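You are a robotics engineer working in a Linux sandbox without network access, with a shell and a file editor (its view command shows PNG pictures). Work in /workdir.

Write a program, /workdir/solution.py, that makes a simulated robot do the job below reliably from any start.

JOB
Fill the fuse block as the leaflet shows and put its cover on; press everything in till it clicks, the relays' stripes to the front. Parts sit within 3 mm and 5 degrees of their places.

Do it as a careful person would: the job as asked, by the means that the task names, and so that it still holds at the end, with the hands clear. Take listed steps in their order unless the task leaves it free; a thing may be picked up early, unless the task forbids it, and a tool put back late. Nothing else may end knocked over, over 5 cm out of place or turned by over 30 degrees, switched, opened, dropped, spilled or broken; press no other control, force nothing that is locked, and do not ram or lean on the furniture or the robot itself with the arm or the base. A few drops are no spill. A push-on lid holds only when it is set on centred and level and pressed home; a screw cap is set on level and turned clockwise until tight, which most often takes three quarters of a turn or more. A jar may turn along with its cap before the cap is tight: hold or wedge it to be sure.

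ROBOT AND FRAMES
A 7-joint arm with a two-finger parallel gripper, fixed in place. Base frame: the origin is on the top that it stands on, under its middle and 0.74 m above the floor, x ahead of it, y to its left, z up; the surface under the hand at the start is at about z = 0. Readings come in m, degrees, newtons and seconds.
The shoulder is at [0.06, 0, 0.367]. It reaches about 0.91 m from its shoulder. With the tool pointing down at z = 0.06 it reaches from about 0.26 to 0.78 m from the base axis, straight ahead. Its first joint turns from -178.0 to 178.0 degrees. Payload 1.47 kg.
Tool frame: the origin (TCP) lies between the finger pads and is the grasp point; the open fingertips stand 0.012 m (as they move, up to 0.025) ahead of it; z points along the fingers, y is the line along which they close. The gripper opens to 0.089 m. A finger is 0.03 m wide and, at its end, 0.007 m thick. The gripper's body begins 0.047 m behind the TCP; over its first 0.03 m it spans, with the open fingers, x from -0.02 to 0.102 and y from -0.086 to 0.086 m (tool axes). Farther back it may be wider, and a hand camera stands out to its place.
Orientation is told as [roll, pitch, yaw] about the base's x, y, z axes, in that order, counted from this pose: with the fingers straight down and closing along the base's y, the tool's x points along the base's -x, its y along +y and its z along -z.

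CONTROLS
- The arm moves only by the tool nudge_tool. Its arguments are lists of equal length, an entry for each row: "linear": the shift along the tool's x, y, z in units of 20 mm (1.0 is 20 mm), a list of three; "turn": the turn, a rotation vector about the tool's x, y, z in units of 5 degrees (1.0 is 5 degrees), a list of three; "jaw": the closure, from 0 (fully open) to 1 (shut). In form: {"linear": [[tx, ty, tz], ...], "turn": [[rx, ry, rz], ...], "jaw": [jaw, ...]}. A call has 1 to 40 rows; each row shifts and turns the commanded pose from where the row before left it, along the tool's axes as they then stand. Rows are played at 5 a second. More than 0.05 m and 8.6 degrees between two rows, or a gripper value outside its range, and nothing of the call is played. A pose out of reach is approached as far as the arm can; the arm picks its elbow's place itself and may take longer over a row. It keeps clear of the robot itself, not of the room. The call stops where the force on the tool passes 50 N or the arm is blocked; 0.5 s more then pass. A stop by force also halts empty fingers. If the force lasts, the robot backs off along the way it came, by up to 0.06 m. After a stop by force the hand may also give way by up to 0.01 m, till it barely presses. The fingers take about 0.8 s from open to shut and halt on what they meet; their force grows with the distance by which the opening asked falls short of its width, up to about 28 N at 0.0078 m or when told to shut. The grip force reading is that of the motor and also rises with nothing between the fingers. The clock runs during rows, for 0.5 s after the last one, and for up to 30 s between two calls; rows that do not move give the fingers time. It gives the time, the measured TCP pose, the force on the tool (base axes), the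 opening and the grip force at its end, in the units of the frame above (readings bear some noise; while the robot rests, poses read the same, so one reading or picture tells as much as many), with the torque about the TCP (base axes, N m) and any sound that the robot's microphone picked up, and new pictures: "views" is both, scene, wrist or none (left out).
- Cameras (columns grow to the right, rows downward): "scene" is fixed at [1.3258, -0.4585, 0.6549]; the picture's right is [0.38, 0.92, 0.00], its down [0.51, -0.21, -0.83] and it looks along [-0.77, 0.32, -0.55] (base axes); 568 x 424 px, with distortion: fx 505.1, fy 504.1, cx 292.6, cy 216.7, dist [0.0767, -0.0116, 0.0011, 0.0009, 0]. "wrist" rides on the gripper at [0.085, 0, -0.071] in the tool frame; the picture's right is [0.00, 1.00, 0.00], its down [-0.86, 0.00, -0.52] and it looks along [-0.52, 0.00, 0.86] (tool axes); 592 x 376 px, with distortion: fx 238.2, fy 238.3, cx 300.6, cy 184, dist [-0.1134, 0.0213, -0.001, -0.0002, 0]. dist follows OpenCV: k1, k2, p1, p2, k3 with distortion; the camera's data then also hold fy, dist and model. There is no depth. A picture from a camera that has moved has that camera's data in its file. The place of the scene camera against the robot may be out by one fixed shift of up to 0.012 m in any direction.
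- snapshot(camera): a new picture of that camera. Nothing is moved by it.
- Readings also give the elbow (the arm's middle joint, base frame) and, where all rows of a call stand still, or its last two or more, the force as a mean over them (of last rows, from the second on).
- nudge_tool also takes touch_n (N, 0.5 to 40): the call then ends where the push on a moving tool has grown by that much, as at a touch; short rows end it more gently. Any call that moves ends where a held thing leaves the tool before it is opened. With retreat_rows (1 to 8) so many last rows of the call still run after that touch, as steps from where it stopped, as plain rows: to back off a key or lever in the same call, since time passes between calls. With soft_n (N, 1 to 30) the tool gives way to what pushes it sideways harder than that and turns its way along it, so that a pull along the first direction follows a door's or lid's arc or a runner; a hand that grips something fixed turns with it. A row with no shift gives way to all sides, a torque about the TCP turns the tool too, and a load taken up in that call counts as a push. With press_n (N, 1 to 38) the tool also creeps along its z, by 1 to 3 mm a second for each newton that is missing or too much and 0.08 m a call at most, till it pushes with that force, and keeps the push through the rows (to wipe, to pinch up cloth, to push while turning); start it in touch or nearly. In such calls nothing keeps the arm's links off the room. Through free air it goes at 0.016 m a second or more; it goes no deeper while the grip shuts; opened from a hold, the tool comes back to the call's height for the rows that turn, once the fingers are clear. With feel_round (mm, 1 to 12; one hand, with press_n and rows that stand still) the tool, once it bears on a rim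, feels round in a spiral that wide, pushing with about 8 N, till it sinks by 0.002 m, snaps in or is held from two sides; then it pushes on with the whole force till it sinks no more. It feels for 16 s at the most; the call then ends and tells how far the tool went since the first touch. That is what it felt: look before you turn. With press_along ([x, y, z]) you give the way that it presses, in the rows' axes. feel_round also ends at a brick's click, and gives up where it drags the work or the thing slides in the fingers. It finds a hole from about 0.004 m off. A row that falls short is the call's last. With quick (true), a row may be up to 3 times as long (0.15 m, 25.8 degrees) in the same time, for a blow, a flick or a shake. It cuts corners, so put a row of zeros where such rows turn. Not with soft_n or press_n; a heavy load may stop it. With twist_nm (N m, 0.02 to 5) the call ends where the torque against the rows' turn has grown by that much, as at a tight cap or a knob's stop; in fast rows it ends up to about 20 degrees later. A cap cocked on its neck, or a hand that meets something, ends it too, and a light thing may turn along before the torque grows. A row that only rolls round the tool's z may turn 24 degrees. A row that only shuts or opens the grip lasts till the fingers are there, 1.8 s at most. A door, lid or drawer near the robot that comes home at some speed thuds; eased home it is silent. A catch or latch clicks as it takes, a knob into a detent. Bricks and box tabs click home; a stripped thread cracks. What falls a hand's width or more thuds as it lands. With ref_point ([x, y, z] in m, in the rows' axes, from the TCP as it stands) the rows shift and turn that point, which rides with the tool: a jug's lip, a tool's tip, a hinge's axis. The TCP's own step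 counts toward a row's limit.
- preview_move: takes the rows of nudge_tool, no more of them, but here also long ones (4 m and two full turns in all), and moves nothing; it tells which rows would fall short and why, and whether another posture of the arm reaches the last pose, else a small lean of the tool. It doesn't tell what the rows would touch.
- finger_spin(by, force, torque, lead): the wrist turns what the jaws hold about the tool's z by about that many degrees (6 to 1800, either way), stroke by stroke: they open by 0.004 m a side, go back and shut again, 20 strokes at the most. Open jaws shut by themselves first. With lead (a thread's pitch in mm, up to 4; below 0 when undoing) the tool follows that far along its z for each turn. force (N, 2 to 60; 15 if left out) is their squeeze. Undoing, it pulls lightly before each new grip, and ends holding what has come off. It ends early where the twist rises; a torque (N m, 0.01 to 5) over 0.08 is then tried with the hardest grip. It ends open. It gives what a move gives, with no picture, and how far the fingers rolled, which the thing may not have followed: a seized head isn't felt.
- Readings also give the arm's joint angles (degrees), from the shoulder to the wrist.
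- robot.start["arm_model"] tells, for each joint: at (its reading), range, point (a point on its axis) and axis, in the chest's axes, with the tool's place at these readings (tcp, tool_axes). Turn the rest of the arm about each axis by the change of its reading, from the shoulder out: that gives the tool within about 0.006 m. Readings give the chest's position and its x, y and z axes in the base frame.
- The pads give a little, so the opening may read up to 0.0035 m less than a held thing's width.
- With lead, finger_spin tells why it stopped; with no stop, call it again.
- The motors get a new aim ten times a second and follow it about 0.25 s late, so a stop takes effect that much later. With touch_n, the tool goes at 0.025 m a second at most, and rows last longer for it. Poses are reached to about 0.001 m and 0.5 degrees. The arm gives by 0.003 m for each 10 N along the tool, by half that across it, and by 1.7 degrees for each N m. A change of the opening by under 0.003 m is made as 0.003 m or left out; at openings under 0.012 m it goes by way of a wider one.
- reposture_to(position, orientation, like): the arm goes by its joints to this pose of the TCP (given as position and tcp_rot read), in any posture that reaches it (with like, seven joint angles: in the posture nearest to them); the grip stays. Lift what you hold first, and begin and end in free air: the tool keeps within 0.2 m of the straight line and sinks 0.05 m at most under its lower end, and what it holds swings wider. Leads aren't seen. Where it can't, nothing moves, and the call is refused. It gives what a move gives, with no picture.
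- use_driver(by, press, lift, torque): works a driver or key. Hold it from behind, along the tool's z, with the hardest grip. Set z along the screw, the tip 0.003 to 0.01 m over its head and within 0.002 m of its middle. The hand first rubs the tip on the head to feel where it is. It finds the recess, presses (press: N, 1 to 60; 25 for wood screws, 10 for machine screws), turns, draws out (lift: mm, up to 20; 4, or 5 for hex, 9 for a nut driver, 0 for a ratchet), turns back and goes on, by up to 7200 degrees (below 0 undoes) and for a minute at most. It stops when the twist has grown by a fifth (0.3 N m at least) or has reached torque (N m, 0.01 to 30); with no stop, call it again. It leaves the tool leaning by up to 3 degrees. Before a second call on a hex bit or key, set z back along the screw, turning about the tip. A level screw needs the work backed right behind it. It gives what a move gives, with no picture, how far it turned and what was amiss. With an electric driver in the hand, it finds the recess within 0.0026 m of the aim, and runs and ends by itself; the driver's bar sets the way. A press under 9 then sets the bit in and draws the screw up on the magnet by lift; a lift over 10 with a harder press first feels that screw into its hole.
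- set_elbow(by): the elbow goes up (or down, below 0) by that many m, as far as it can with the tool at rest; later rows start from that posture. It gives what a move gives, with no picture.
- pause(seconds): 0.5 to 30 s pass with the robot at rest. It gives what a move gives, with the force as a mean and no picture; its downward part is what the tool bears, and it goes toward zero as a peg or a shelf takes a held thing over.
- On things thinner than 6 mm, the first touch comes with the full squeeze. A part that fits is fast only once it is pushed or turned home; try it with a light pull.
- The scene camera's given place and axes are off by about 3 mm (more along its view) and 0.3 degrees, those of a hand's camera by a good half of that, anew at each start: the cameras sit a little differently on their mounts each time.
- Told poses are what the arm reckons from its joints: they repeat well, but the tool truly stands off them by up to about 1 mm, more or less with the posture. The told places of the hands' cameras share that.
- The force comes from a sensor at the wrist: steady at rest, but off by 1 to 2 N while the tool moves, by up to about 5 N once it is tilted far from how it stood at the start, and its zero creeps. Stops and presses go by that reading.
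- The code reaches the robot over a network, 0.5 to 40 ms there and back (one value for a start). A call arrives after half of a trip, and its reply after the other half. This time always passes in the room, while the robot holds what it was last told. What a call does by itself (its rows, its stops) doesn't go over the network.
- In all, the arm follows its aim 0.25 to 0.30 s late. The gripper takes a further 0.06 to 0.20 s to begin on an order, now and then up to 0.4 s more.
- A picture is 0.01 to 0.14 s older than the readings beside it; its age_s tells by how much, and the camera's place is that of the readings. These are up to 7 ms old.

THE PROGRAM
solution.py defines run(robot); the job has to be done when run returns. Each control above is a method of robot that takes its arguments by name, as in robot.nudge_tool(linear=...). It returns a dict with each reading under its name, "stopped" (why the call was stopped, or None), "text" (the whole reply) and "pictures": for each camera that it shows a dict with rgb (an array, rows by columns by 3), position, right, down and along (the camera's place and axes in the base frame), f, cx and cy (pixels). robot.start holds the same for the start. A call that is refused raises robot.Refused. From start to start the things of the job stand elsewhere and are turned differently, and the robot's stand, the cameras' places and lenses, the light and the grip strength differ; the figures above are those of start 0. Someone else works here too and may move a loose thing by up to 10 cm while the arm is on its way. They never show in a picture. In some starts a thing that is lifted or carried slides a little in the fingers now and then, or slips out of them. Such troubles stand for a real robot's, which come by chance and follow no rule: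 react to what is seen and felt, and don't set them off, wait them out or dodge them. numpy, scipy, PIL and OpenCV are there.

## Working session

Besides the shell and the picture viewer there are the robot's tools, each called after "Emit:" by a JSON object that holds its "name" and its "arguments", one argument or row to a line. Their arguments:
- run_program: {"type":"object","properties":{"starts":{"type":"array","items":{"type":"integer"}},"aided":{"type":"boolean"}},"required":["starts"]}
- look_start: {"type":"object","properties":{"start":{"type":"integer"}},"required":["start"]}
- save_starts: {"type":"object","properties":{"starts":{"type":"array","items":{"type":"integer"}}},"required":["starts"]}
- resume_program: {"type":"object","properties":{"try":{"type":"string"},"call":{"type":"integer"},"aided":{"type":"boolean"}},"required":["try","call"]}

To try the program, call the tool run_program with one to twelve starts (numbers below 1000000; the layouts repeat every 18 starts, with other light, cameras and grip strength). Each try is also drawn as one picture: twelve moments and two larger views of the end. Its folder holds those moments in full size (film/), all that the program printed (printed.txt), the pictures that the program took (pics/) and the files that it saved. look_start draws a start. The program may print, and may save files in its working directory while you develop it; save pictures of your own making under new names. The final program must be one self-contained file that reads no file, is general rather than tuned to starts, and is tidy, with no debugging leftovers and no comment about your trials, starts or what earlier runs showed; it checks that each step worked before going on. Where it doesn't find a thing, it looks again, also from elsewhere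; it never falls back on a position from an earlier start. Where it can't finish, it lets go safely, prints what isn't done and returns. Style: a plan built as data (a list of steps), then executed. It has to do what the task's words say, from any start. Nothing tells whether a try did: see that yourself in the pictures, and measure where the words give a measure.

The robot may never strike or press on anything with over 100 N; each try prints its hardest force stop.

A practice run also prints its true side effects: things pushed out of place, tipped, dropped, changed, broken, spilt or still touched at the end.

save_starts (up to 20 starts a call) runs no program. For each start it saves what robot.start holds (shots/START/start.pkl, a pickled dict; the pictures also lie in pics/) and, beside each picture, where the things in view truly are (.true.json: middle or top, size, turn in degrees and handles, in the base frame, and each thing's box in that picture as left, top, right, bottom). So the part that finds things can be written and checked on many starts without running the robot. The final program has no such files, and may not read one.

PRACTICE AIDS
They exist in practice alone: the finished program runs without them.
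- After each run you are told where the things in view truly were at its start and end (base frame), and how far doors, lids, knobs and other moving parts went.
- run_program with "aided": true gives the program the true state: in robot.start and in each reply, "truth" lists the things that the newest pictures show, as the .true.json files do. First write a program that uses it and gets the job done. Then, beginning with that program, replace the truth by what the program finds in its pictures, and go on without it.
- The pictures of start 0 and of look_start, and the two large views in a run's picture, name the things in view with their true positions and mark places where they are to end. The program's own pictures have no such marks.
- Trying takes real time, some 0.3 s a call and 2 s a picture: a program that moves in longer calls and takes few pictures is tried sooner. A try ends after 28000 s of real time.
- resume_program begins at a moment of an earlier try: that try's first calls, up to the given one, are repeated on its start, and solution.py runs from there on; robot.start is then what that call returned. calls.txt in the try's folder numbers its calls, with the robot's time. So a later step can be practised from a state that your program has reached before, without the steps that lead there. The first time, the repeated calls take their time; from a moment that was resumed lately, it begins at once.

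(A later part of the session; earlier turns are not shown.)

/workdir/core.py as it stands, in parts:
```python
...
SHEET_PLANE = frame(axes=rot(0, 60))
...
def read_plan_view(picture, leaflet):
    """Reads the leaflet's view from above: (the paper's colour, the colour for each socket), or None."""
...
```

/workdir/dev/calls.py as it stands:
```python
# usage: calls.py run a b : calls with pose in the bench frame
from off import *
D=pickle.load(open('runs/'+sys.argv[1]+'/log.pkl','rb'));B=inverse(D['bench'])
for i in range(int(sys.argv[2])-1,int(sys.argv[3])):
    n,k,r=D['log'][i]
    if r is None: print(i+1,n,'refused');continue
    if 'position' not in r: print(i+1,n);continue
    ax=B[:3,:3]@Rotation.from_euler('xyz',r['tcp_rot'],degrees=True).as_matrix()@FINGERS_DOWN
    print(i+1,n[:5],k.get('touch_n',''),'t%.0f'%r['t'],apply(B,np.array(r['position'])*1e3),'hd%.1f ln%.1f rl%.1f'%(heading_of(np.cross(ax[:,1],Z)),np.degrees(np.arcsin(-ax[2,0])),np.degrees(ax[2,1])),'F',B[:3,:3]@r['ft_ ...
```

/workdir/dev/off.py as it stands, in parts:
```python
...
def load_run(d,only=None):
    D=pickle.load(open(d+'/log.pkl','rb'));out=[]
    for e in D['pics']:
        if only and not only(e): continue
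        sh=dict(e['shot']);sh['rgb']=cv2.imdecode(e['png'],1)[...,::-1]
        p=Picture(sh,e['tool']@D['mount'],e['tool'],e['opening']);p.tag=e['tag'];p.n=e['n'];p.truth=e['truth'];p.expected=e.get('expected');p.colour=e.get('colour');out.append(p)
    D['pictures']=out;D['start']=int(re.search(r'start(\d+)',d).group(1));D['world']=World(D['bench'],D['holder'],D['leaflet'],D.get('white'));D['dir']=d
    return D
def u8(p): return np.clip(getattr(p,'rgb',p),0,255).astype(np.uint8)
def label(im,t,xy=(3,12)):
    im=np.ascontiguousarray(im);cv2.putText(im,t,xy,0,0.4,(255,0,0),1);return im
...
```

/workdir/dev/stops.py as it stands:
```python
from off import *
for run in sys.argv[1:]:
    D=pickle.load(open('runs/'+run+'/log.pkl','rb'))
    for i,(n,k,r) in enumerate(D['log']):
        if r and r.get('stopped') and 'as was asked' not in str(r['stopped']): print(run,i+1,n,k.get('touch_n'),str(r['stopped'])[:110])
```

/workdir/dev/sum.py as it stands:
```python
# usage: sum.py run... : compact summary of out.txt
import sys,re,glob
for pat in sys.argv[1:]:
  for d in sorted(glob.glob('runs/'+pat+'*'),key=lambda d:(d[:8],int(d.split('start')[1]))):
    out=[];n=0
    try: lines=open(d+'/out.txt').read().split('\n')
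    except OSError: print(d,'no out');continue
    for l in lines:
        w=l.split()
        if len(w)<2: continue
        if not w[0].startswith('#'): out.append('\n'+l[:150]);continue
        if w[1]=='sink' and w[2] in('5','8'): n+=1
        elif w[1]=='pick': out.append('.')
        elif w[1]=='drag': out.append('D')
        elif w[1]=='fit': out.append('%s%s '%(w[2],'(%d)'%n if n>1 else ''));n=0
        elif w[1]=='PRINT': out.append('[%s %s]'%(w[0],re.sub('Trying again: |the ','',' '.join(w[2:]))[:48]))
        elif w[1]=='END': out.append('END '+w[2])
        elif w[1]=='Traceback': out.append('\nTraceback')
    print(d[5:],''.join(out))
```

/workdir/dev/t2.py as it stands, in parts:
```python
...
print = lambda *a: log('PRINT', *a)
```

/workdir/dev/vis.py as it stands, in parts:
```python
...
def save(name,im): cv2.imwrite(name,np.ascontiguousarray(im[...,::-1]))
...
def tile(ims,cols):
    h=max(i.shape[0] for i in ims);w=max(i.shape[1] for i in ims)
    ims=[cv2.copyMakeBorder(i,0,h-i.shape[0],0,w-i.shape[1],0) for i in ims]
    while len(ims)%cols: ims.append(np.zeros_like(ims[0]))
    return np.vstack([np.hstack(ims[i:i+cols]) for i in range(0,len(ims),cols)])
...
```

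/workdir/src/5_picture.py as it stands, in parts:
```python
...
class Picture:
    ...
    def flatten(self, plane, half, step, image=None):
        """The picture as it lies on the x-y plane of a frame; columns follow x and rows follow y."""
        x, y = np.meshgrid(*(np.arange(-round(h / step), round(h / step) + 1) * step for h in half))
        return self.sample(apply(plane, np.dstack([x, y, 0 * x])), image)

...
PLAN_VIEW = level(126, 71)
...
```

Emit:
{"name": "run_program", "arguments": {
  "starts": [7,12,13,17,2,5],
  "aided": true
}}

```text
start 7: the program ran to its end; ended at 2576 s after 1861 calls; force stops 0; side effects: none; picture: runs/015_start7/film.png
truly, at the start (base frame, m): blade fuse middle [0.499, 0.017, 0.004], turned -114.0 degrees; blade fuse middle [0.325, -0.127, 0.004], turned 89.0 degrees; blade fuse middle [0.336, -0.34, 0.004], turned 71.0 degrees; blade fuse middle [0.461, -0.221, 0.004], turned -179.0 degrees; blade fuse middle [0.239, -0.296, 0.004], turned -27.0 degrees; blade fuse middle [0.536, -0.243, 0.004], turned -77.0 degrees; blade fuse middle [0.36, -0.244, 0.004], turned 85.0 degrees; blade fuse middle [0.155, -0.141, 0.004], turned -16.0 degrees; plug-in relay middle [0.625, -0.132, 0.025], turned 0.0 degrees; plug-in relay middle [0.625, -0.008, 0.025], turned 0.0 degrees; plug-in relay middle [0.625, -0.07, 0.025], turned 0.0 degrees; fuse cover middle [0.788, -0.232, 0.03], turned 103.0 degrees
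truly, at the end (base frame, m): blade fuse middle [0.39, -0.106, 0.033], turned 180.0 degrees; blade fuse middle [0.43, -0.106, 0.032], turned 0.0 degrees; blade fuse middle [0.43, -0.142, 0.032], turned 180.0 degrees; blade fuse middle [0.51, -0.106, 0.032], turned -180.0 degrees; blade fuse middle [0.39, -0.142, 0.033], turned 180.0 degrees; blade fuse middle [0.47, -0.106, 0.032], turned 180.0 degrees; blade fuse middle [0.47, -0.142, 0.032], turned 180.0 degrees; blade fuse middle [0.51, -0.142, 0.032], turned -180.0 degrees; plug-in relay middle [0.396, -0.064, 0.035], turned 0.0 degrees; plug-in relay middle [0.45, -0.064, 0.036], turned 0.0 degrees; plug-in relay middle [0.504, -0.064, 0.035], turned 0.0 degrees; fuse cover middle [0.45, -0.1, 0.051], turned 179.0 degrees

start 12: the program ran to its end; ended at 3159 s after 2259 calls; force stops 1, the hardest at 50 N; side effects: none; picture: runs/015_start12/film.png
truly, at the start (base frame, m): blade fuse middle [0.412, -0.101, 0.004], turned -14.0 degrees; blade fuse middle [0.385, -0.479, 0.004], turned -6.0 degrees; blade fuse middle [0.107, -0.383, 0.004], turned -149.0 degrees; blade fuse middle [0.364, -0.414, 0.004], turned -138.0 degrees; blade fuse middle [0.228, -0.326, 0.007], turned -1.0 degrees; blade fuse middle [0.356, -0.541, 0.004], turned -169.0 degrees; blade fuse middle [0.405, -0.341, 0.004], turned 62.0 degrees; blade fuse middle [0.037, -0.255, 0.004], turned -27.0 degrees; plug-in relay middle [0.094, -0.574, 0.014], turned -57.0 degrees; plug-in relay middle [0.342, -0.625, 0.025], turned -90.0 degrees; plug-in relay middle [0.28, -0.625, 0.025], turned -90.0 degrees; fuse cover middle [0.149, -0.776, 0.03], turned -175.0 degrees
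truly, at the end (base frame, m): blade fuse middle [0.208, -0.51, 0.033], turned 90.0 degrees; blade fuse middle [0.244, -0.43, 0.032], turned 90.0 degrees; blade fuse middle [0.208, -0.43, 0.033], turned 90.0 degrees; blade fuse middle [0.244, -0.51, 0.032], turned 90.0 degrees; blade fuse middle [0.208, -0.39, 0.033], turned 90.0 degrees; blade fuse middle [0.244, -0.47, 0.033], turned 90.0 degrees; blade fuse middle [0.208, -0.47, 0.033], turned 90.0 degrees; blade fuse middle [0.244, -0.39, 0.033], turned 90.0 degrees; plug-in relay middle [0.286, -0.396, 0.035], turned -90.0 degrees; plug-in relay middle [0.286, -0.45, 0.035], turned -90.0 degrees; plug-in relay middle [0.286, -0.504, 0.036], turned -90.0 degrees; fuse cover middle [0.242, -0.45, 0.054], turned -90.0 degrees

start 13: the program ran to its end; ended at 276 s after 182 calls; force stops 0; side effects: none; picture: runs/015_start13/film.png
truly, at the start (base frame, m): blade fuse middle [0.499, -0.221, 0.004], turned -140.0 degrees; blade fuse middle [0.458, -0.312, 0.004], turned 102.0 degrees; blade fuse middle [0.533, 0.032, 0.004], turned 148.0 degrees; blade fuse middle [0.382, -0.293, 0.004], turned -179.0 degrees; blade fuse middle [0.222, -0.07, 0.004], turned -10.0 degrees; blade fuse middle [0.576, -0.263, 0.004], turned -141.0 degrees; blade fuse middle [0.657, 0.046, 0.004], turned -170.0 degrees; blade fuse middle [0.355, 0.138, 0.004], turned 145.0 degrees; plug-in relay middle [0.664, -0.213, 0.014], turned -31.0 degrees; plug-in relay middle [0.792, 0.037, 0.014], turned 96.0 degrees; plug-in relay middle [0.725, -0.07, 0.025], turned 0.0 degrees; fuse cover middle [0.904, -0.079, 0.03], turned -178.0 degrees; leaflet middle [0.658, 0.2, 0.133], turned -1.0 degrees
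truly, at the end (base frame, m): blade fuse middle [0.499, -0.221, 0.004], turned -140.0 degrees; blade fuse middle [0.458, -0.312, 0.004], turned 102.0 degrees; blade fuse middle [0.533, 0.032, 0.004], turned 148.0 degrees; blade fuse middle [0.382, -0.293, 0.004], turned -179.0 degrees; blade fuse middle [0.222, -0.07, 0.004], turned -10.0 degrees; blade fuse middle [0.576, -0.263, 0.004], turned -141.0 degrees; blade fuse middle [0.657, 0.046, 0.004], turned -170.0 degrees; blade fuse middle [0.355, 0.138, 0.004], turned 145.0 degrees; plug-in relay middle [0.664, -0.213, 0.014], turned -31.0 degrees; plug-in relay middle [0.55, -0.064, 0.035], turned 0.0 degrees; plug-in relay middle [0.496, -0.064, 0.035], turned 0.0 degrees; fuse cover middle [0.904, -0.079, 0.03], turned -178.0 degrees

start 17: the program ran to its end; ended at 1283 s after 762 calls; force stops 1, the hardest at 50 N; side effects: none; picture: runs/015_start17/film.png
truly, at the start (base frame, m): blade fuse middle [0.05, 0.439, 0.004], turned 109.0 degrees; blade fuse middle [0.393, 0.447, 0.004], turned -72.0 degrees; blade fuse middle [0.322, 0.382, 0.004], turned -134.0 degrees; blade fuse middle [0.245, 0.63, 0.004], turned -35.0 degrees; blade fuse middle [0.254, 0.544, 0.004], turned -104.0 degrees; blade fuse middle [0.371, 0.306, 0.004], turned -160.0 degrees; blade fuse middle [0.165, 0.589, 0.004], turned 172.0 degrees; blade fuse middle [0.42, 0.529, 0.004], turned 172.0 degrees; plug-in relay middle [0.218, 0.075, 0.025], turned -90.0 degrees; plug-in relay middle [0.342, 0.075, 0.025], turned -90.0 degrees; plug-in relay middle [0.28, 0.075, 0.025], turned -90.0 degrees; fuse cover middle [0.34, -0.136, 0.03], turned -172.0 degrees; leaflet middle [0.526, 0.269, 0.133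], turned -90.0 degrees
truly, at the end (base frame, m): blade fuse middle [0.244, 0.31, 0.032], turned 90.0 degrees; blade fuse middle [0.244, 0.27, 0.032], turned 90.0 degrees; blade fuse middle [0.065, 0.388, 0.004], turned 119.0 degrees; blade fuse middle [0.245, 0.63, 0.004], turned -35.0 degrees; blade fuse middle [0.254, 0.544, 0.004], turned -104.0 degrees; blade fuse middle [0.215, 0.435, 0.022], turned -90.0 degrees; blade fuse middle [0.165, 0.589, 0.004], turned 172.0 degrees; blade fuse middle [0.42, 0.529, 0.004], turned 172.0 degrees; plug-in relay middle [0.286, 0.304, 0.036], turned -90.0 degrees; plug-in relay middle [0.286, 0.25, 0.035], turned -91.0 degrees; plug-in relay middle [0.286, 0.196, 0.035], turned -91.0 degrees; fuse cover middle [0.34, -0.136, 0.03], turned -172.0 degrees; leaflet middle [0.526, 0.269, 0.133], turned -90.0 degrees

start 2: the program ran to its end; ended at 2312 s after 1607 calls; force stops 1, the hardest at 50 N; side effects: none; picture: runs/015_start2/film.png
truly, at the start (base frame, m): blade fuse middle [0.544, 0.053, 0.004], turned 112.0 degrees; blade fuse middle [0.454, 0.048, 0.004], turned -107.0 degrees; blade fuse middle [0.493, -0.275, 0.004], turned -124.0 degrees; blade fuse middle [0.377, 0.108, 0.004], turned 66.0 degrees; blade fuse middle [0.257, 0.12, 0.004], turned 7.0 degrees; blade fuse middle [0.544, -0.182, 0.004], turned 179.0 degrees; blade fuse middle [0.642, -0.175, 0.004], turned -117.0 degrees; blade fuse middle [0.664, -0.067, 0.006], turned 0.0 degrees; plug-in relay middle [0.599, -0.257, 0.014], turned 60.0 degrees; plug-in relay middle [0.656, 0.029, 0.014], turned 176.0 degrees; plug-in relay middle [0.725, -0.02, 0.025], turned 0.0 degrees; fuse cover middle [0.906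, -0.06, 0.03], turned 146.0 degrees; leaflet middle [0.535, 0.257, 0.133], turned -1.0 degrees
truly, at the end (base frame, m): blade fuse middle [0.49, -0.056, 0.033], turned 180.0 degrees; blade fuse middle [0.53, -0.056, 0.032], turned 180.0 degrees; blade fuse middle [0.53, -0.092, 0.033], turned 180.0 degrees; blade fuse middle [0.57, -0.092, 0.033], turned 180.0 degrees; blade fuse middle [0.49, -0.092, 0.032], turned 180.0 degrees; blade fuse middle [0.57, -0.056, 0.033], turned 180.0 degrees; blade fuse middle [0.61, -0.056, 0.033], turned -180.0 degrees; blade fuse middle [0.61, -0.092, 0.032], turned 180.0 degrees; plug-in relay middle [0.496, -0.014, 0.035], turned 0.0 degrees; plug-in relay middle [0.55, -0.014, 0.035], turned 0.0 degrees; plug-in relay middle [0.604, -0.014, 0.035], turned 0.0 degrees; fuse cover middle [0.551, -0.057, 0.054], turned 0.0 degrees

start 5: the program ran to its end; ended at 1336 s after 867 calls; force stops 1, the hardest at 50 N; side effects: none; picture: runs/015_start5/film.png
truly, at the start (base frame, m): blade fuse middle [0.231, -0.191, 0.004], turned -103.0 degrees; blade fuse middle [0.4, -0.239, 0.004], turned 16.0 degrees; blade fuse middle [0.381, -0.118, 0.008], turned -172.0 degrees; blade fuse middle [0.46, 0.014, 0.004], turned 158.0 degrees; blade fuse middle [0.189, 0.114, 0.004], turned 119.0 degrees; blade fuse middle [0.517, 0.032, 0.004], turned 76.0 degrees; blade fuse middle [0.396, 0.009, 0.004], turned 81.0 degrees; blade fuse middle [0.599, 0.013, 0.004], turned 3.0 degrees; plug-in relay middle [0.594, -0.195, 0.014], turned 37.0 degrees; plug-in relay middle [0.675, -0.008, 0.025], turned 0.0 degrees; plug-in relay middle [0.675, -0.07, 0.025], turned 0.0 degrees; fuse cover middle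 [0.829, -0.12, 0.03], turned 158.0 degrees; leaflet middle [0.493, 0.194, 0.133], turned -6.0 degrees
truly, at the end (base frame, m): blade fuse middle [0.56, -0.142, 0.032], turned -180.0 degrees; blade fuse middle [0.48, -0.106, 0.033], turned -180.0 degrees; blade fuse middle [0.48, -0.142, 0.033], turned 180.0 degrees; blade fuse middle [0.56, -0.106, 0.032], turned -180.0 degrees; blade fuse middle [0.44, -0.142, 0.032], turned 180.0 degrees; blade fuse middle [0.52, -0.106, 0.032], turned 180.0 degrees; blade fuse middle [0.52, -0.142, 0.032], turned 180.0 degrees; blade fuse middle [0.44, -0.106, 0.033], turned 180.0 degrees; plug-in relay middle [0.446, -0.064, 0.035], turned 0.0 degrees; plug-in relay middle [0.5, -0.064, 0.035], turned 0.0 degrees; plug-in relay middle [0.554, -0.064, 0.035], turned 0.0 degrees; fuse cover middle [0.474, -0.179, 0.053], turned 152.0 degrees
```

```bash
cd /workdir; python3 dev/sum.py 015 | cut -c1-1500
```

```text
015_start2 ..R1 ...R2 .R3 .F1(4) .F2 ..F3(2) .F4 .F5 .F6 ..F7(2) ..F8(2) DDDDDD.[#701 clear cover did not click home.].[#766 clear cover did not click home.].[#877 clear cover did not find its slots.].[#934 clear cover did not click home.][#947 clear cover is no longer where it was.][#958 clear cover is no longer where it was.].[#976 clear cover met something on its way down.].[#1032 clear cover did not click home.].[#1151 clear cover did not find its slots.].[#1207 clear cover did not click home.].[#1316 clear cover did not find its slots.].[#1428 clear cover did not find its slots.].[#1482 clear cover did not click home.][#1495 clear cover is no longer where it was.][#1508 clear cover is no longer where it was.][#1521 clear cover is no longer where it was.].[#1568 clear cover slipped out of fingers.][#1604 Stopped: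 no loose clear cover was found. Not don]END 2312.1
015_start5 ..R1 .R2 .R3 ..F1(6) .F2 .F3(2) ..F4(3) [#375 arm found no way.]..F5(2) ..F6 ..F7(2) ..F8(6) .[#682 clear cover did not click home.][#693 clear cover is no longer where it was.].[#824 clear cover did not find its slots.][#826 arm was stopped: held thing left tool; commanded][#864 Stopped: no loose clear cover was found. Not don]END 1336.1
015_start7 .R1 .R2 .R3 ..F1 ..F2(2) .F3 ..F4 .F5 .F6 .F7(2) .F8 .[#530 clear cover did not click home.].[#547 clear cover met something on its way down.].[#598 clear cover did not click home.][#609 clear cover is no longer where it was.][#620 clear cover is no longer where it was.].[#635 clear cover met something on its way down.].[#688 clear cover did not click home.].[#826 clear cover did not click home.].[#962 clear cover did not click home.].[#1076 clear cover did not find its slots.].[#1131 clear cover did not click home.].[#1187 clear cover did not click home.].[#1299 clear cover did not find its slots.][#1303 clear cover met something on its way down.].[#1356 clear cover did not click home.].[#1467 clear cover did not find its slots.].[#1520 clear cover did not click home.].[#1635 clear cover did not find its slots.].[#1689 clear cover did not click home.].[#1704 clear cover met something on its way down.].[#1756 clear cover did not click home.].[#1817 clear cover slipped out of fingers.][#1858 Stopped: no loose clear cover was found. Not don]END 2576.4
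015_start12 ..R1 .R2 .R3 .F1 ..F2 ..F3 ..F4 DD[#383 red fuse is no longer where it was.]D..F5 .F6 ..F7 .F8 .[#634 clear cover did not click home.].[#764 clear cover did not find its slots.].[#819 clear cover did not click home.][#830 clear cover is no longer where it was.].[#845 clear cover met something on its way down.].[#902 clear cover did not click home.].[#1029 clear cover did not find its slots.].[#1086 clear cover did not click home.].[#1202 clear cover did not find its slots.].[#1260 clear cover did not click home.].[#1369 clear cover did not find its slots.].[#1425 clear cover did not click home.].[#1533 clear cover did not find its slots.].[#1590 clear cover did not click home.].[#1605 clear cover met something on its way down.].[#1665 clear cover did not click home.].[#1782 clear cover did not find its slots.].[#1841 clear cover did not click home.].[#1858 clear cover met something on its way down.].[#1918 clear cover did not click home.][#1931 clear cover is no longer where it was.].[#2042 clear cover did not find its slots.]D.[#2111 clear cover did not click home.][#2124 clear cover was not gripped.].[#2214 clear cover slipped out of fingers.][#2256 Stopped: no loose clear cover was found. Not don]END 3158.8
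015_start13 .R1 ...R2 [#179 Stopped: no loose black relay was found. Not don]END 276.4
015_start17 .R1(2) .R2(3) .R3(2) .F1(2) ..F2(3) .[#277 yellow fuse is no longer where it was.]D..[#324 yellow fuse met something on its way down.].........................[#758 Stopped: it took too many tries. Not done: fit f]END 1283.4
```

```bash
cd /workdir && awk '/fit F8/{p=1} p' runs/015_start7/out.txt | head -24 | cut -c1-420; python3 dev/calls.py 015_start7 484 530 12 | grep -v snapshot | cut -c1-100
```

```text
#487 fit F8 DONE t=764
#490 inspect True clear standing [ 337.9 -131.7   49.9] err [ 0.4 -0.2  0. ]
#494   there True clar 0.57 share -1.00
#496 pick w12/14.0 lean 15 final True goal standing d [ 0. -0. -0.]
#501 sink 5 [0.2 0.2 2.5]
#504 stands_in True
#529   press 81.7/0 81.5/4 81.5/8 81.4/12 81.3/15 81.3/20 81.1/24 80.1/25* 80.1/30 80.1/34 80.1/32 80.1/37 80.1/39 80.1/40 80.1/40 80.1/41 80.0/44 80.1/43 80.0/45 80.0/47 80.3/0
#530 PRINT Trying again: the clear cover did not click home.
#538 inspect True clear standing [-0.2 -3.5 81.9] err [ 0.3 -4.  12. ]
#542   there True clar 0.44 share -1.00
#544 heard pop
#544 pick w12/14.0 lean -0 final True goal standing d [0.  0.3 0.1]
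#547 PRINT Trying again: the clear cover met something on its way down.
#552   down True z 62.2 F [0.2 0.1 0.6]
#557 inspect True clear standing [ -77.2 -258.7   49.9] err [-0.7 -1.1  0. ]
#561   there True clar 0.61 share -1.00
#563 pick w12/14.0 lean -0 final True goal standing d [ 0.  -0.2  0.2]
#569 sink 5 [0.3 0.7 2.5]
#572 stands_in True
#597   press 81.4/-0 81.3/4 81.2/9 81.2/13 81.1/16 81.1/20 81.0/23 80.3/26* 80.3/30 80.3/34 80.3/32 80.2/36 80.2/38 80.2/40 80.2/39 80.2/42 80.2/43 80.2/45 80.2/45 80.2/47 80.4/0
#598 PRINT Trying again: the clear cover did not click home.
#604 inspect True clear standing [-1.6 -1.6 81.9] err [-1.1 -2.  12. ]
#608   there False clar 0.28 share -1.00
#609 PRINT Trying again: the clear cover is no longer where it was.
484 nudge  t760 [ 58.4 -41.8  73.7] hd119.9 ln-1.1 rl-1.0 F [ 0.9  0.8 26.2] w0.0  snap
485 nudge  t761 [ 60.5 -41.3  77.9] hd119.9 ln-0.1 rl0.0 F [ 0.5  0.5 -0.4] w0.0  
486 nudge 2.5 t763 [ 60.4 -41.7  73.7] hd119.9 ln-0.1 rl0.0 F [0.2 0.3 0.1] w0.0 stopped in r 
487 nudge  t764 [ 59.7 -41.9 115. ] hd119.9 ln-0.1 rl0.0 F [ 0.4  0.2 -0.5] w0.0  
488 repos  t766 [ 294.3 -107.1  212.3] hd150.1 ln-22.7 rl0.1 F [ 0.4  0.3 -0.2] w0.0  
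489 nudge  t768 [ 294.4 -106.9  212.8] hd150.1 ln-22.9 rl0.1 F [0.2 0.3 0.1] w88.8  
491 nudge  t770 [ 294.4 -106.9  212.7] hd150.1 ln-22.9 rl0.1 F [0.3 0.3 0.1] w25.2  
492 repos  t773 [ 337.9 -131.9  110.8] hd13.5 ln15.0 rl0.1 F [0.4 0.4 0. ] w25.2  
493 nudge 6 t776 [ 338.7 -131.5   71.6] hd13.6 ln15.1 rl0.0 F [ 0.5  0.3 -0.1] w25.2  
495 nudge  t778 [ 338.6 -131.5   71.3] hd13.7 ln15.0 rl0.0 F [ 0.4  0.3 -0.3] w14.0  
496 nudge  t779 [ 338.9 -131.6  111.8] hd13.6 ln15.0 rl0.0 F [ 0.5  0.5 -1.7] w14.0  
497 repos  t782 [ -0.3   0.2 149.6] hd89.8 ln15.0 rl0.0 F [ 0.6  0.5 -1.9] w14.0  
498 nudge  t783 [  0.4   0.  149.3] hd89.8 ln15.0 rl0.0 F [ 0.7  0.5 -1.9] w14.0  
499 nudge 6 t786 [  0.1   0.5 108.9] hd89.8 ln15.0 rl0.0 F [ 0.4  0.7 -2.1] w14.0  
500 nudge  t787 [  0.2   0.4 109.1] hd89.8 ln15.0 rl0.0 F [ 0.3  0.7 -1.9] w14.0  
501 nudge 5 t790 [-0.2  0.4 92.4] hd89.9 ln15.1 rl0.0 F [0.7 3.1 0.1] w14.0 stopped in r 
502 nudge  t791 [-0.3 -0.4 92.5] hd89.9 ln15.1 rl0.0 F [ 0.5  0.5 -0.3] w17.5  
503 nudge  t793 [ -0.4  -0.5 149.2] hd89.9 ln15.1 rl0.0 F [ 0.6  0.6 -0.6] w17.5  
505 nudge  t794 [ -0.4  -0.5 149.2] hd89.9 ln15.1 rl0.0 F [ 0.5  0.6 -0.6] w0.0  
506 repos  t796 [ -0.3  -0.4 142.9] hd120.1 ln0.3 rl0.0 F [ 0.4  0.4 -0.5] w0.0  
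507 nudge 6 t798 [  0.2  -0.4 117.7] hd119.9 ln0.3 rl0.0 F [ 0.4  0.5 -0.5] w0.0  
508 nudge 3 t800 [  0.3  -0.2 105.9] hd119.9 ln0.3 rl0.0 F [-0.   0.5  0.4] w0.0 stopped in r 
509 nudge  t801 [  0.3  -0.1 105.7] hd119.9 ln0.1 rl-0.1 F [-0.1  0.2  3.8] w0.0  
510 nudge  t802 [  0.2   0.  105.7] hd119.9 ln-0.1 rl-0.3 F [0.1 0.  7.5] w0.0  
511 nudge  t803 [  0.3  -0.1 105.6] hd119.9 ln0.0 rl-0.3 F [-1.3  1.6 12.1] w0.0  
512 nudge  t804 [  0.1   0.  105.5] hd119.9 ln-0.2 rl-0.5 F [-0.2  0.6 15.4] w0.0  
513 nudge  t805 [  0.3   0.  105.5] hd119.9 ln-0.1 rl-0.5 F [-2.1  1.1 20.2] w0.0  
514 nudge  t806 [  0.5   0.  105.3] hd119.9 ln-0.2 rl-0.6 F [-2.4  0.9 23.9] w0.0  
515 nudge  t807 [ -0.2  -0.2 104.3] hd119.9 ln-0.2 rl-0.7 F [-1.9  1.7 24.9] w0.0  snap
516 nudge  t808 [ -0.3  -0.2 104.3] hd119.9 ln-0.3 rl-0.9 F [-2.1  1.4 29.6] w0.0  
517 nudge  t809 [ -0.3  -0.2 104.3] hd119.9 ln-0.3 rl-0.9 F [-2.6  1.  33.5] w0.0  
518 nudge  t810 [ -0.4  -0.2 104.3] hd119.9 ln-0.4 rl-1.0 F [-1.1  0.2 32.3] w0.0  
519 nudge  t811 [ -0.4  -0.2 104.3] hd119.9 ln-0.4 rl-1.0 F [-3.2  0.7 37.4] w0.0  
520 nudge  t812 [ -0.5  -0.2 104.3] hd119.9 ln-0.4 rl-1.2 F [-1.9  1.8 38.7] w0.0  
521 nudge  t813 [ -0.5  -0.2 104.3] hd119.9 ln-0.5 rl-1.3 F [-1.2  1.3 40. ] w0.0  
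522 nudge  t814 [ -0.5  -0.2 104.3] hd119.9 ln-0.5 rl-1.3 F [-1.2  1.2 40.1] w0.0  
523 nudge  t814 [ -0.6  -0.2 104.3] hd119.9 ln-0.5 rl-1.4 F [-0.5  0.6 41.4] w0.0  
524 nudge  t816 [ -0.5  -0.2 104.2] hd119.9 ln-0.5 rl-1.4 F [-1.6  1.  44.1] w0.0  
525 nudge  t816 [ -0.6  -0.2 104.3] hd119.9 ln-0.6 rl-1.5 F [-0.1  0.2 42.7] w0.0  
526 nudge  t818 [ -0.6  -0.2 104.2] hd119.9 ln-0.6 rl-1.5 F [-0.9  0.4 45.4] w0.0  
527 nudge  t818 [ -0.7  -0.2 104.2] hd119.9 ln-0.7 rl-1.6 F [-0.4 -0.  46.9] w0.0  
528 nudge  t820 [ -1.2   0.3 106.5] hd119.9 ln0.2 rl-0.1 F [ 0.4  0.5 -0.3] w0.0  
529 nudge 2.5 t821 [ -0.2   0.  104.5] hd119.9 ln0.2 rl-0.1 F [0.4 0.5 0.1] w0.0 stopped in r 
530 nudge  t822 [ -0.8   0.3 143.1] hd119.9 ln0.1 rl-0.1 F [ 0.5  0.4 -0.4] w0.0  
```

```bash
cd /workdir && grep -v "there True\|stands_in True\|  press \|  down\|REFUSED" runs/015_start13/out.txt | cut -c1-130 | head -30; echo; awk '/fit F2/{p=1} p' runs/015_start17/out.txt | grep -v "there True\|stands_in True\|  press \|  down\|REFUSED" | cut -c1-110 | head -22; echo;  awk '/fit F8/{p=1} p' runs/015_start2/out.txt | grep "inspect\|drag" | head -14 | cut -c1-100; echo; awk '/fit F4/{p=1} p' runs/015_start12/out.txt | grep "inspect\|drag\|PRINT" | head -10 | cut -c1-100; grep "^#37[0-9]" runs/015_start5/out.txt | cut -c1-150
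```

```text
#10 calib 4 bench [550.13, -100.0, 0.05] -0.08 holder [-209.7   29.9] mount [ 0.1 -0.9  0.9] [-0.16, 0.05, -0.1] agree 79
#14 read_leaflet (array([106.1, 199.1,   0. ]), 'blpublgrblyeorreyeorgr', 25.5)
#22 survey green6 purple4 red2 orange6 orange4 yellow7 yellow7 grey4 blue3 green2 clear2
#42 inspect True black standing [175.   30.   30.5] err [ 0.2 -0.2  0.1]
#48 pick w28/28.0 lean -0 final True goal standing d [0.  0.  0.1]
#53 sink 8 [ 0.3 -0.3 -0.2]
#84 fit R1 DONE t=118
#87 inspect True purple lying [242.1 132.   13.9] err [-0.1  0.1  0. ]
#93 pick w36/36.0 lean -20 final False goal lying d [1.1 0.3 0. ]
#104 inspect True purple lying [-280.1 -239.2   13.9] err [0.2 0.2 0. ]
#111 pick w28/28.0 lean -50 final False goal standing d [ 0.  -0.9  0.1]
#121 inspect True purple standing [-280.4 -240.1   23.4] err [ 0.4 -0.7  0. ]
#127 pick w28/28.0 lean -0 final True goal standing d [ 0.  -1.  -0.4]
#133 sink 8 [0.  0.  7.3]
#134 sink 14 [0.  0.3 5. ]
#152 fit R2 DONE t=240
#179 PRINT Stopped: no loose black relay was found. Not done: fit the relay in R3, fit the fuse in F1, fit the fuse in F2, fit the
#182 END 276.4

#235 fit F2 DONE t=360
#238 inspect True yellow lying [-62.7 118.7   4.4] err [-0.3  1.   0.5]
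#246 pick w29/29.3 lean -55 final False goal standing d [ 0.   0.1 -0.6]
#253 sink 8 [-0.5  0.5 12.7]
#256 sink 8 [ 0.2 -0.8 12.7]
#260 sink 8 [1.2 1.  0.4]
#269 inspect False yellow standing [-185.   -36.    28.8] err [-0.4  1.2  0.5]
#271 inspect True yellow lying [-137.    66.4    4.4] err [-0.7  1.1  0.5]
#276   there False clar 0.40 share 0.27
#277 PRINT Trying again: the yellow fuse is no longer where it was.
#282 inspect True yellow lying [-136.5   66.4    4.4] err [-0.7  0.6  0.5]
#290 drag [-113.7  105.4    4.4]
#294 inspect True yellow lying [-114.   105.9    4.4] err [-0.3  0.9  0.5]
#301 pick w29/29.3 lean -0 final False goal lying d [ 0.  -0.2 -1. ]
#311 inspect True yellow lying [-140.1 -180.8    4.4] err [0.1 1.1 0.5]
#318 pick w29/29.3 lean -55 final False goal standing d [ 0.  -0.1 -0.2]
#324 PRINT Trying again: the yellow fuse met something on its way down.
#337 inspect True yellow lying [-140.9 -180.2    4.4] err [0.7 1.8 0.5]
#344 pick w29/29.3 lean 0 final False goal lying d [ 0.  -0.3  0.1]
#354 inspect True yellow lying [-140.4 -180.1    4.4] err [0.7 1.4 0.5]
#361 pick w29/29.3 lean 0 final False goal lying d [ 0.  -0.2 -0. ]
#371 inspect True yellow lying [-140.9 -179.7    4.4] err [0.2 1.8 0.5]

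#581 inspect True clear standing [355.8 -12.7  50.5] err [ 0.5 -0.5  0. ]
#589 drag [ 284.9 -131.2   50.5]
#592 inspect False clear standing [ 284.9 -131.2   50.5] err [ -62.7 -101.5    0. ]
#594 inspect True clear standing [348.1 -29.8  50.5] err [-0.1  0.3  0. ]
#602 drag [ 277.2 -148.3   50.5]
#605 inspect False clear standing [ 277.2 -148.3   50.5] err [ -62.2 -102.6    0. ]
#607 inspect True clear standing [341.  -46.4  50.5] err [ 1.  -0.3  0. ]
#615 drag [ 270.8 -164.9   50.5]
#618 inspect False clear standing [ 270.8 -164.9   50.5] err [-58.5 -98.3   0. ]
#620 inspect True clear standing [330.4 -67.4  50.5] err [ 0.4 -0.4  0. ]
#628 drag [ 279.6 -151.9   50.5]
#631 inspect False clear standing [ 279.6 -151.9   50.5] err [-42.8 -70.2   0. ]
#633 inspect True clear standing [323.  -81.1  50.5] err [ 0.2  0.9 -0. ]
#640 drag [ 292.9 -132.    50.5]

#353 inspect True red lying [-118.5  -21.6    4. ] LEAN err [ 0.4  0.1 -1.9]
#360 drag [-122.1  -35.7    4. ]
#366 inspect True red lying [-117.2  -24.1    5. ] LEAN err [-0.1 -0.2 -1. ]
#373 drag [-117.1  -39.3    5. ]
#377 inspect True red lying [-114.3  -27.3    4.4] err [ 0.2 -1.1  0.5]
#383 PRINT Trying again: the red fuse is no longer where it was.
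#390 inspect True red lying [-114.6  -27.     3.6] LEAN err [ 0.4 -0.7 -1. ]
#397 drag [-132.3  -95.2    3.6]
#401 inspect True red lying [-133.4  -95.6    4.4] err [-0.  -0.7  0.5]
#418 inspect True red lying [  19.5 -240.1    4.4] err [ 0.1 -0.3  0.5]
#371 REFUSED reposture_to it found no way there; nothing moved
#373 REFUSED reposture_to it found no way there; nothing moved
#374 REFUSED reposture_to it found no way there; nothing moved
#375 REFUSED reposture_to it found no way there; nothing moved
#375 PRINT Trying again: the arm found no way.
```

```bash
cd /workdir && sed -n '/^HUES/,/^def box_edges/p' src/5_picture.py | tail -n +1 | sed -n '1,200p' | grep -v "^$" | tail -95; cat > dev/l1.py <<'E'
from off import *
ims=[]
for d in sorted(glob.glob('runs/01[45]_*')):
    n=int([l for l in open(d+'/out.txt') if 'read_leaflet' in l][0].split()[0][1:])
    D=load_run(d,lambda e:e['n']==n);p=D['pictures'][0]
    im=p.flatten(D['leaflet']@SHEET_PLANE@PLAN_VIEW,np.array([75,60]),0.75,p.rgb)
    ims.append(label(u8(np.nan_to_num(im)),d[5:]))
vis.save('v/a.png',vis.tile(ims,6))
E
python3 dev/l1.py
```

```text
HUES = {'red': 358, 'orange': 24, 'yellow': 48, 'green': 130, 'blue': 222, 'purple': 273}
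def locate_leaflet(pictures, bench):
    """Fits the sheet's border, which is whiter than the table: (score up to 1, pose)."""
    foot = [(x, 6, 0, 1) for x in np.linspace(-200, 200, 21)]
    sides = [(-210 * inward, y, inward, 0) for inward in (1, -1) for y in np.linspace(12, 100, 8)]
    border = np.array(foot + sides, float)
    pairs = apply(SHEET_PLANE, [np.column_stack([border[:, :2] + by * border[:, 2:], np.zeros(len(border))]) for by in (4, -4)])
    blues = [np.log(blur(picture.rgb[..., 2], 0.7) + 20) for picture in pictures]
    def scores(guesses):
        points = apply(bench, np.einsum('mij,snj->msni', rot(2, guesses[:, 2]), pairs) + (guesses * (1, 1, 0))[:, None, None])
        steps = np.array([-np.diff(picture.sample(points, blue), axis=1)[:, 0] for picture, blue in zip(pictures, blues)])
        return np.nansum(np.clip(steps / 0.2, -0.5, 1), axis=(0, 2)) / np.maximum(np.isfinite(steps).sum((0, 2)), len(border) * 0.7)
    best = np.array([30.0, 205.0, 0.0])
    for reach, step in (((210, 90, 14), (30, 3, 1)), ((150, 9, 1.5), (3, 1.5, 0.5)), ((4, 3, 0.6), (1, 0.5, 0.2))):
        guesses = best + grid(*(np.arange(-r, r + s / 2, s) for r, s in zip(reach, step)))
        merit = scores(guesses)
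        best = guesses[merit >= merit.max() - 0.003].mean(0) if step[0] == 1 else guesses[merit.argmax()]
    return merit.max(), bench @ level(best[0], best[1], 0, best[2])
def hue_distance(hue, colour):
    return np.abs((hue - HUES[colour] + 180) % 360 - 180)
def read_plan_view(picture, leaflet):
    """Reads the leaflet's view from above: (the paper's colour, the colour for each socket), or None."""
    step, reach, half = 0.5, 20, np.array([62, 47])
    plane = leaflet @ SHEET_PLANE @ PLAN_VIEW
    dark = np.nan_to_num(picture.flatten(plane, half + reach, step, -brightness(picture.rgb)), nan=-picture.rgb.max())
    score, place, scale = max(((*peak(cv2.matchTemplate(dark, stencil([(0, 0, 182 * scale, 131 * scale)], half, step),
                                                        cv2.TM_CCOEFF_NORMED)), scale)
                               for scale in np.arange(0.5, 0.66, 0.01)), key=lambda match: match[0])
    plane = plane @ level(*(place * step - reach))
    def colour_at(xs, ys):
        return np.median(picture.sample(apply(plane, grid(xs, ys, (0,)) * scale)), axis=0)
    paper = colour_at(range(-80, 81, 10), (-78, 74))
    seen = np.array([colour_at(s.x + np.linspace(-8, 8, 9), s.y + np.linspace(-1, 1, 3) * s.kind.half[1] / 3) for s in SOCKETS])
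    if score < 0.6 or np.isnan(seen).any() or np.isnan(paper).any():
        return None
    hue, saturation, value = cv2.cvtColor(np.float32(seen / paper)[None], cv2.COLOR_RGB2HSV)[0].T
    colours = {}
    for socket, h, s, v in zip(SOCKETS, hue, saturation, value):
        choices = [colour for colour in HUES if KIND_OF[colour] is socket.kind]
        plain = socket.kind is RELAY and s < 0.2
        colours[socket] = ('grey' if v > 0.47 else 'black') if plain else min(choices, key=lambda c: hue_distance(h, c))
    return paper / paper.mean(), colours
```

View /workdir/v/a.png

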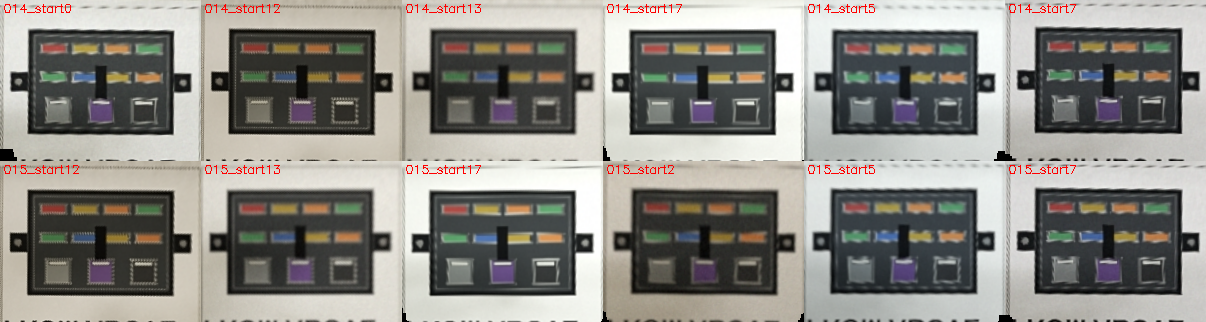

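```bash
cd /workdir && cat > dev/l2.py <<'E'
from off import *
import core
R=[]
cv=cv2.cvtColor
def spy(a,c):
    r=cv(a,c)
    if a.shape==(1,11,3): R.append(r[0])
    return r
cv2.cvtColor=spy
for d in sorted(glob.glob('runs/01[3-9]_*')+glob.glob('runs/0[2-9]*')):
    try: n=int([l for l in open(d+'/out.txt') if 'read_leaflet' in l][0].split()[0][1:])
    except Exception: continue
    D=load_run(d,lambda e:e['n']==n);read_plan_view(D['pictures'][0],D['leaflet'])
R=np.array(R);np.set_printoptions(precision=2);print(len(R))
R[...,0]=(R[...,0]+40)%360-40
for k,n in enumerate('hsv'): print(n,R[...,k].min(0),R[...,k].max(0),sep='\n')
E
python3 dev/l2.py
```

```text
14
h
[ 56.93 260.89  38.13 126.99 217.51  44.91  25.41   0.09  44.89  25.3  126.81]
[199.58 273.37 213.57 141.61 220.03  49.05  28.71   4.38  48.2   29.92 141.41]
s
[0.03 0.39 0.01 0.4  0.53 0.56 0.55 0.52 0.55 0.54 0.37]
[0.09 0.45 0.14 0.44 0.57 0.65 0.65 0.63 0.65 0.64 0.41]
v
[0.47 0.47 0.2  0.53 0.6  0.7  0.83 0.68 0.72 0.83 0.6 ]
[0.58 0.58 0.25 0.69 0.79 0.8  0.9  0.77 0.81 0.9  0.71]
```

```bash
cd /workdir && for s in 2 5 7 12; do awk '/fit F8/{p=1} p' runs/015_start$s/out.txt | grep -v "there\|stands_in" | awk '/inspect/{z=($0 ~ /(49\.|50\.)[0-9]\] err/)} z&&/sink/{printf "%s ", $0} z&&/press/{print $3, $NF; z=0}' | sed 's/#[0-9]* sink//g' | head -4 | cut -c1-200; done; grep -h "  press" runs/015_start{2,5,12}/out.txt | grep " 8[01]\.[0-9]/" | awk '{for(i=3;i<=NF;i++) if($i ~ /\*/) print $3,$(i-1),$i,$NF}' | sort | uniq | head -20 | tr '\n' '|'; python3 dev/stops.py 015_start2 015_start5 015_start12 015_start17 | cut -c1-100
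```

```text
 5 [ 0.3 -0.6  3.4] 81.5/0 80.2/0
 5 [-0.1 -0.   3.8] 81.5/1 80.3/1
 5 [-0.2 -0.2  4.1] 81.3/1 80.3/1
 5 [-0.1  0.4  3.8] 81.4/0 80.4/1
 5 [0.1 0.3 3.2] 81.0/-0 79.8/0
 5 [0.2 0.2 2.5] 81.7/0 80.3/0
 5 [0.3 0.7 2.5] 81.4/-0 80.4/0
 5 [ 0.5 -0.3  2.9] 81.5/0 80.4/1
 5 [-0.5 -0.3  2.7] 81.5/0 80.4/0
 5 [0.1 0.3 3. ] 81.4/1 80.2/0
 5 [0.3 0.4 3.3] 81.5/1 80.2/0
 5 [-0.3  0.2  3.6] 81.6/1 80.4/0
 5 [-0.3 -1.   3. ] 81.8/1 80.1/1
81.0/-0 80.7/18 79.8/20* 79.8/0|81.2/1 80.9/21 80.3/23* 80.4/1|81.3/1 80.9/21 80.1/22* 80.4/0|81.3/1 80.9/27 80.3/29* 80.3/1|81.4/0 81.0/26 80.3/28* 80.4/1|81.4/0 81.0/27 80.3/29* 80.3/1|81.4/0 81.1/21 80.2/23* 80.3/0|81.4/1 81.0/20 80.1/23* 80.3/0|81.4/1 81.0/20 80.3/23* 80.2/0|81.4/1 81.0/21 80.1/23* 80.5/0|81.5/0 81.2/27 80.2/29* 80.2/0|81.5/1 81.1/21 80.2/23* 80.4/0|81.5/1 81.2/21 80.2/23* 80.2/0|81.5/1 81.2/27 80.2/28* 80.2/1|81.5/1 81.2/27 80.4/29* 80.3/1|81.6/1 81.3/20 80.3/22* 80.3/1|81.6/1 81.3/21 80.1/23* 80.4/0|81.8/1 81.4/21 80.1/23* 80.1/1|015_start2 575 nudge_tool None stopped in row 2: the force on the tool passed its limit at 50 N (the
015_start2 1566 nudge_tool None stopped in row 1: the held thing left the tool; the commanded pose i
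015_start5 105 nudge_tool None stopped in row 2: the force on the tool passed its limit at 50 N (the
015_start5 826 reposture_to None the held thing left the tool; the commanded pose is now the measure
015_start12 76 nudge_tool None stopped in row 2: the force on the tool passed its limit at 50 N (the
015_start12 2213 nudge_tool None stopped in row 1: the held thing left the tool; the commanded pose 
015_start17 98 nudge_tool None stopped in row 2: the force on the tool passed its limit at 50 N (the
```

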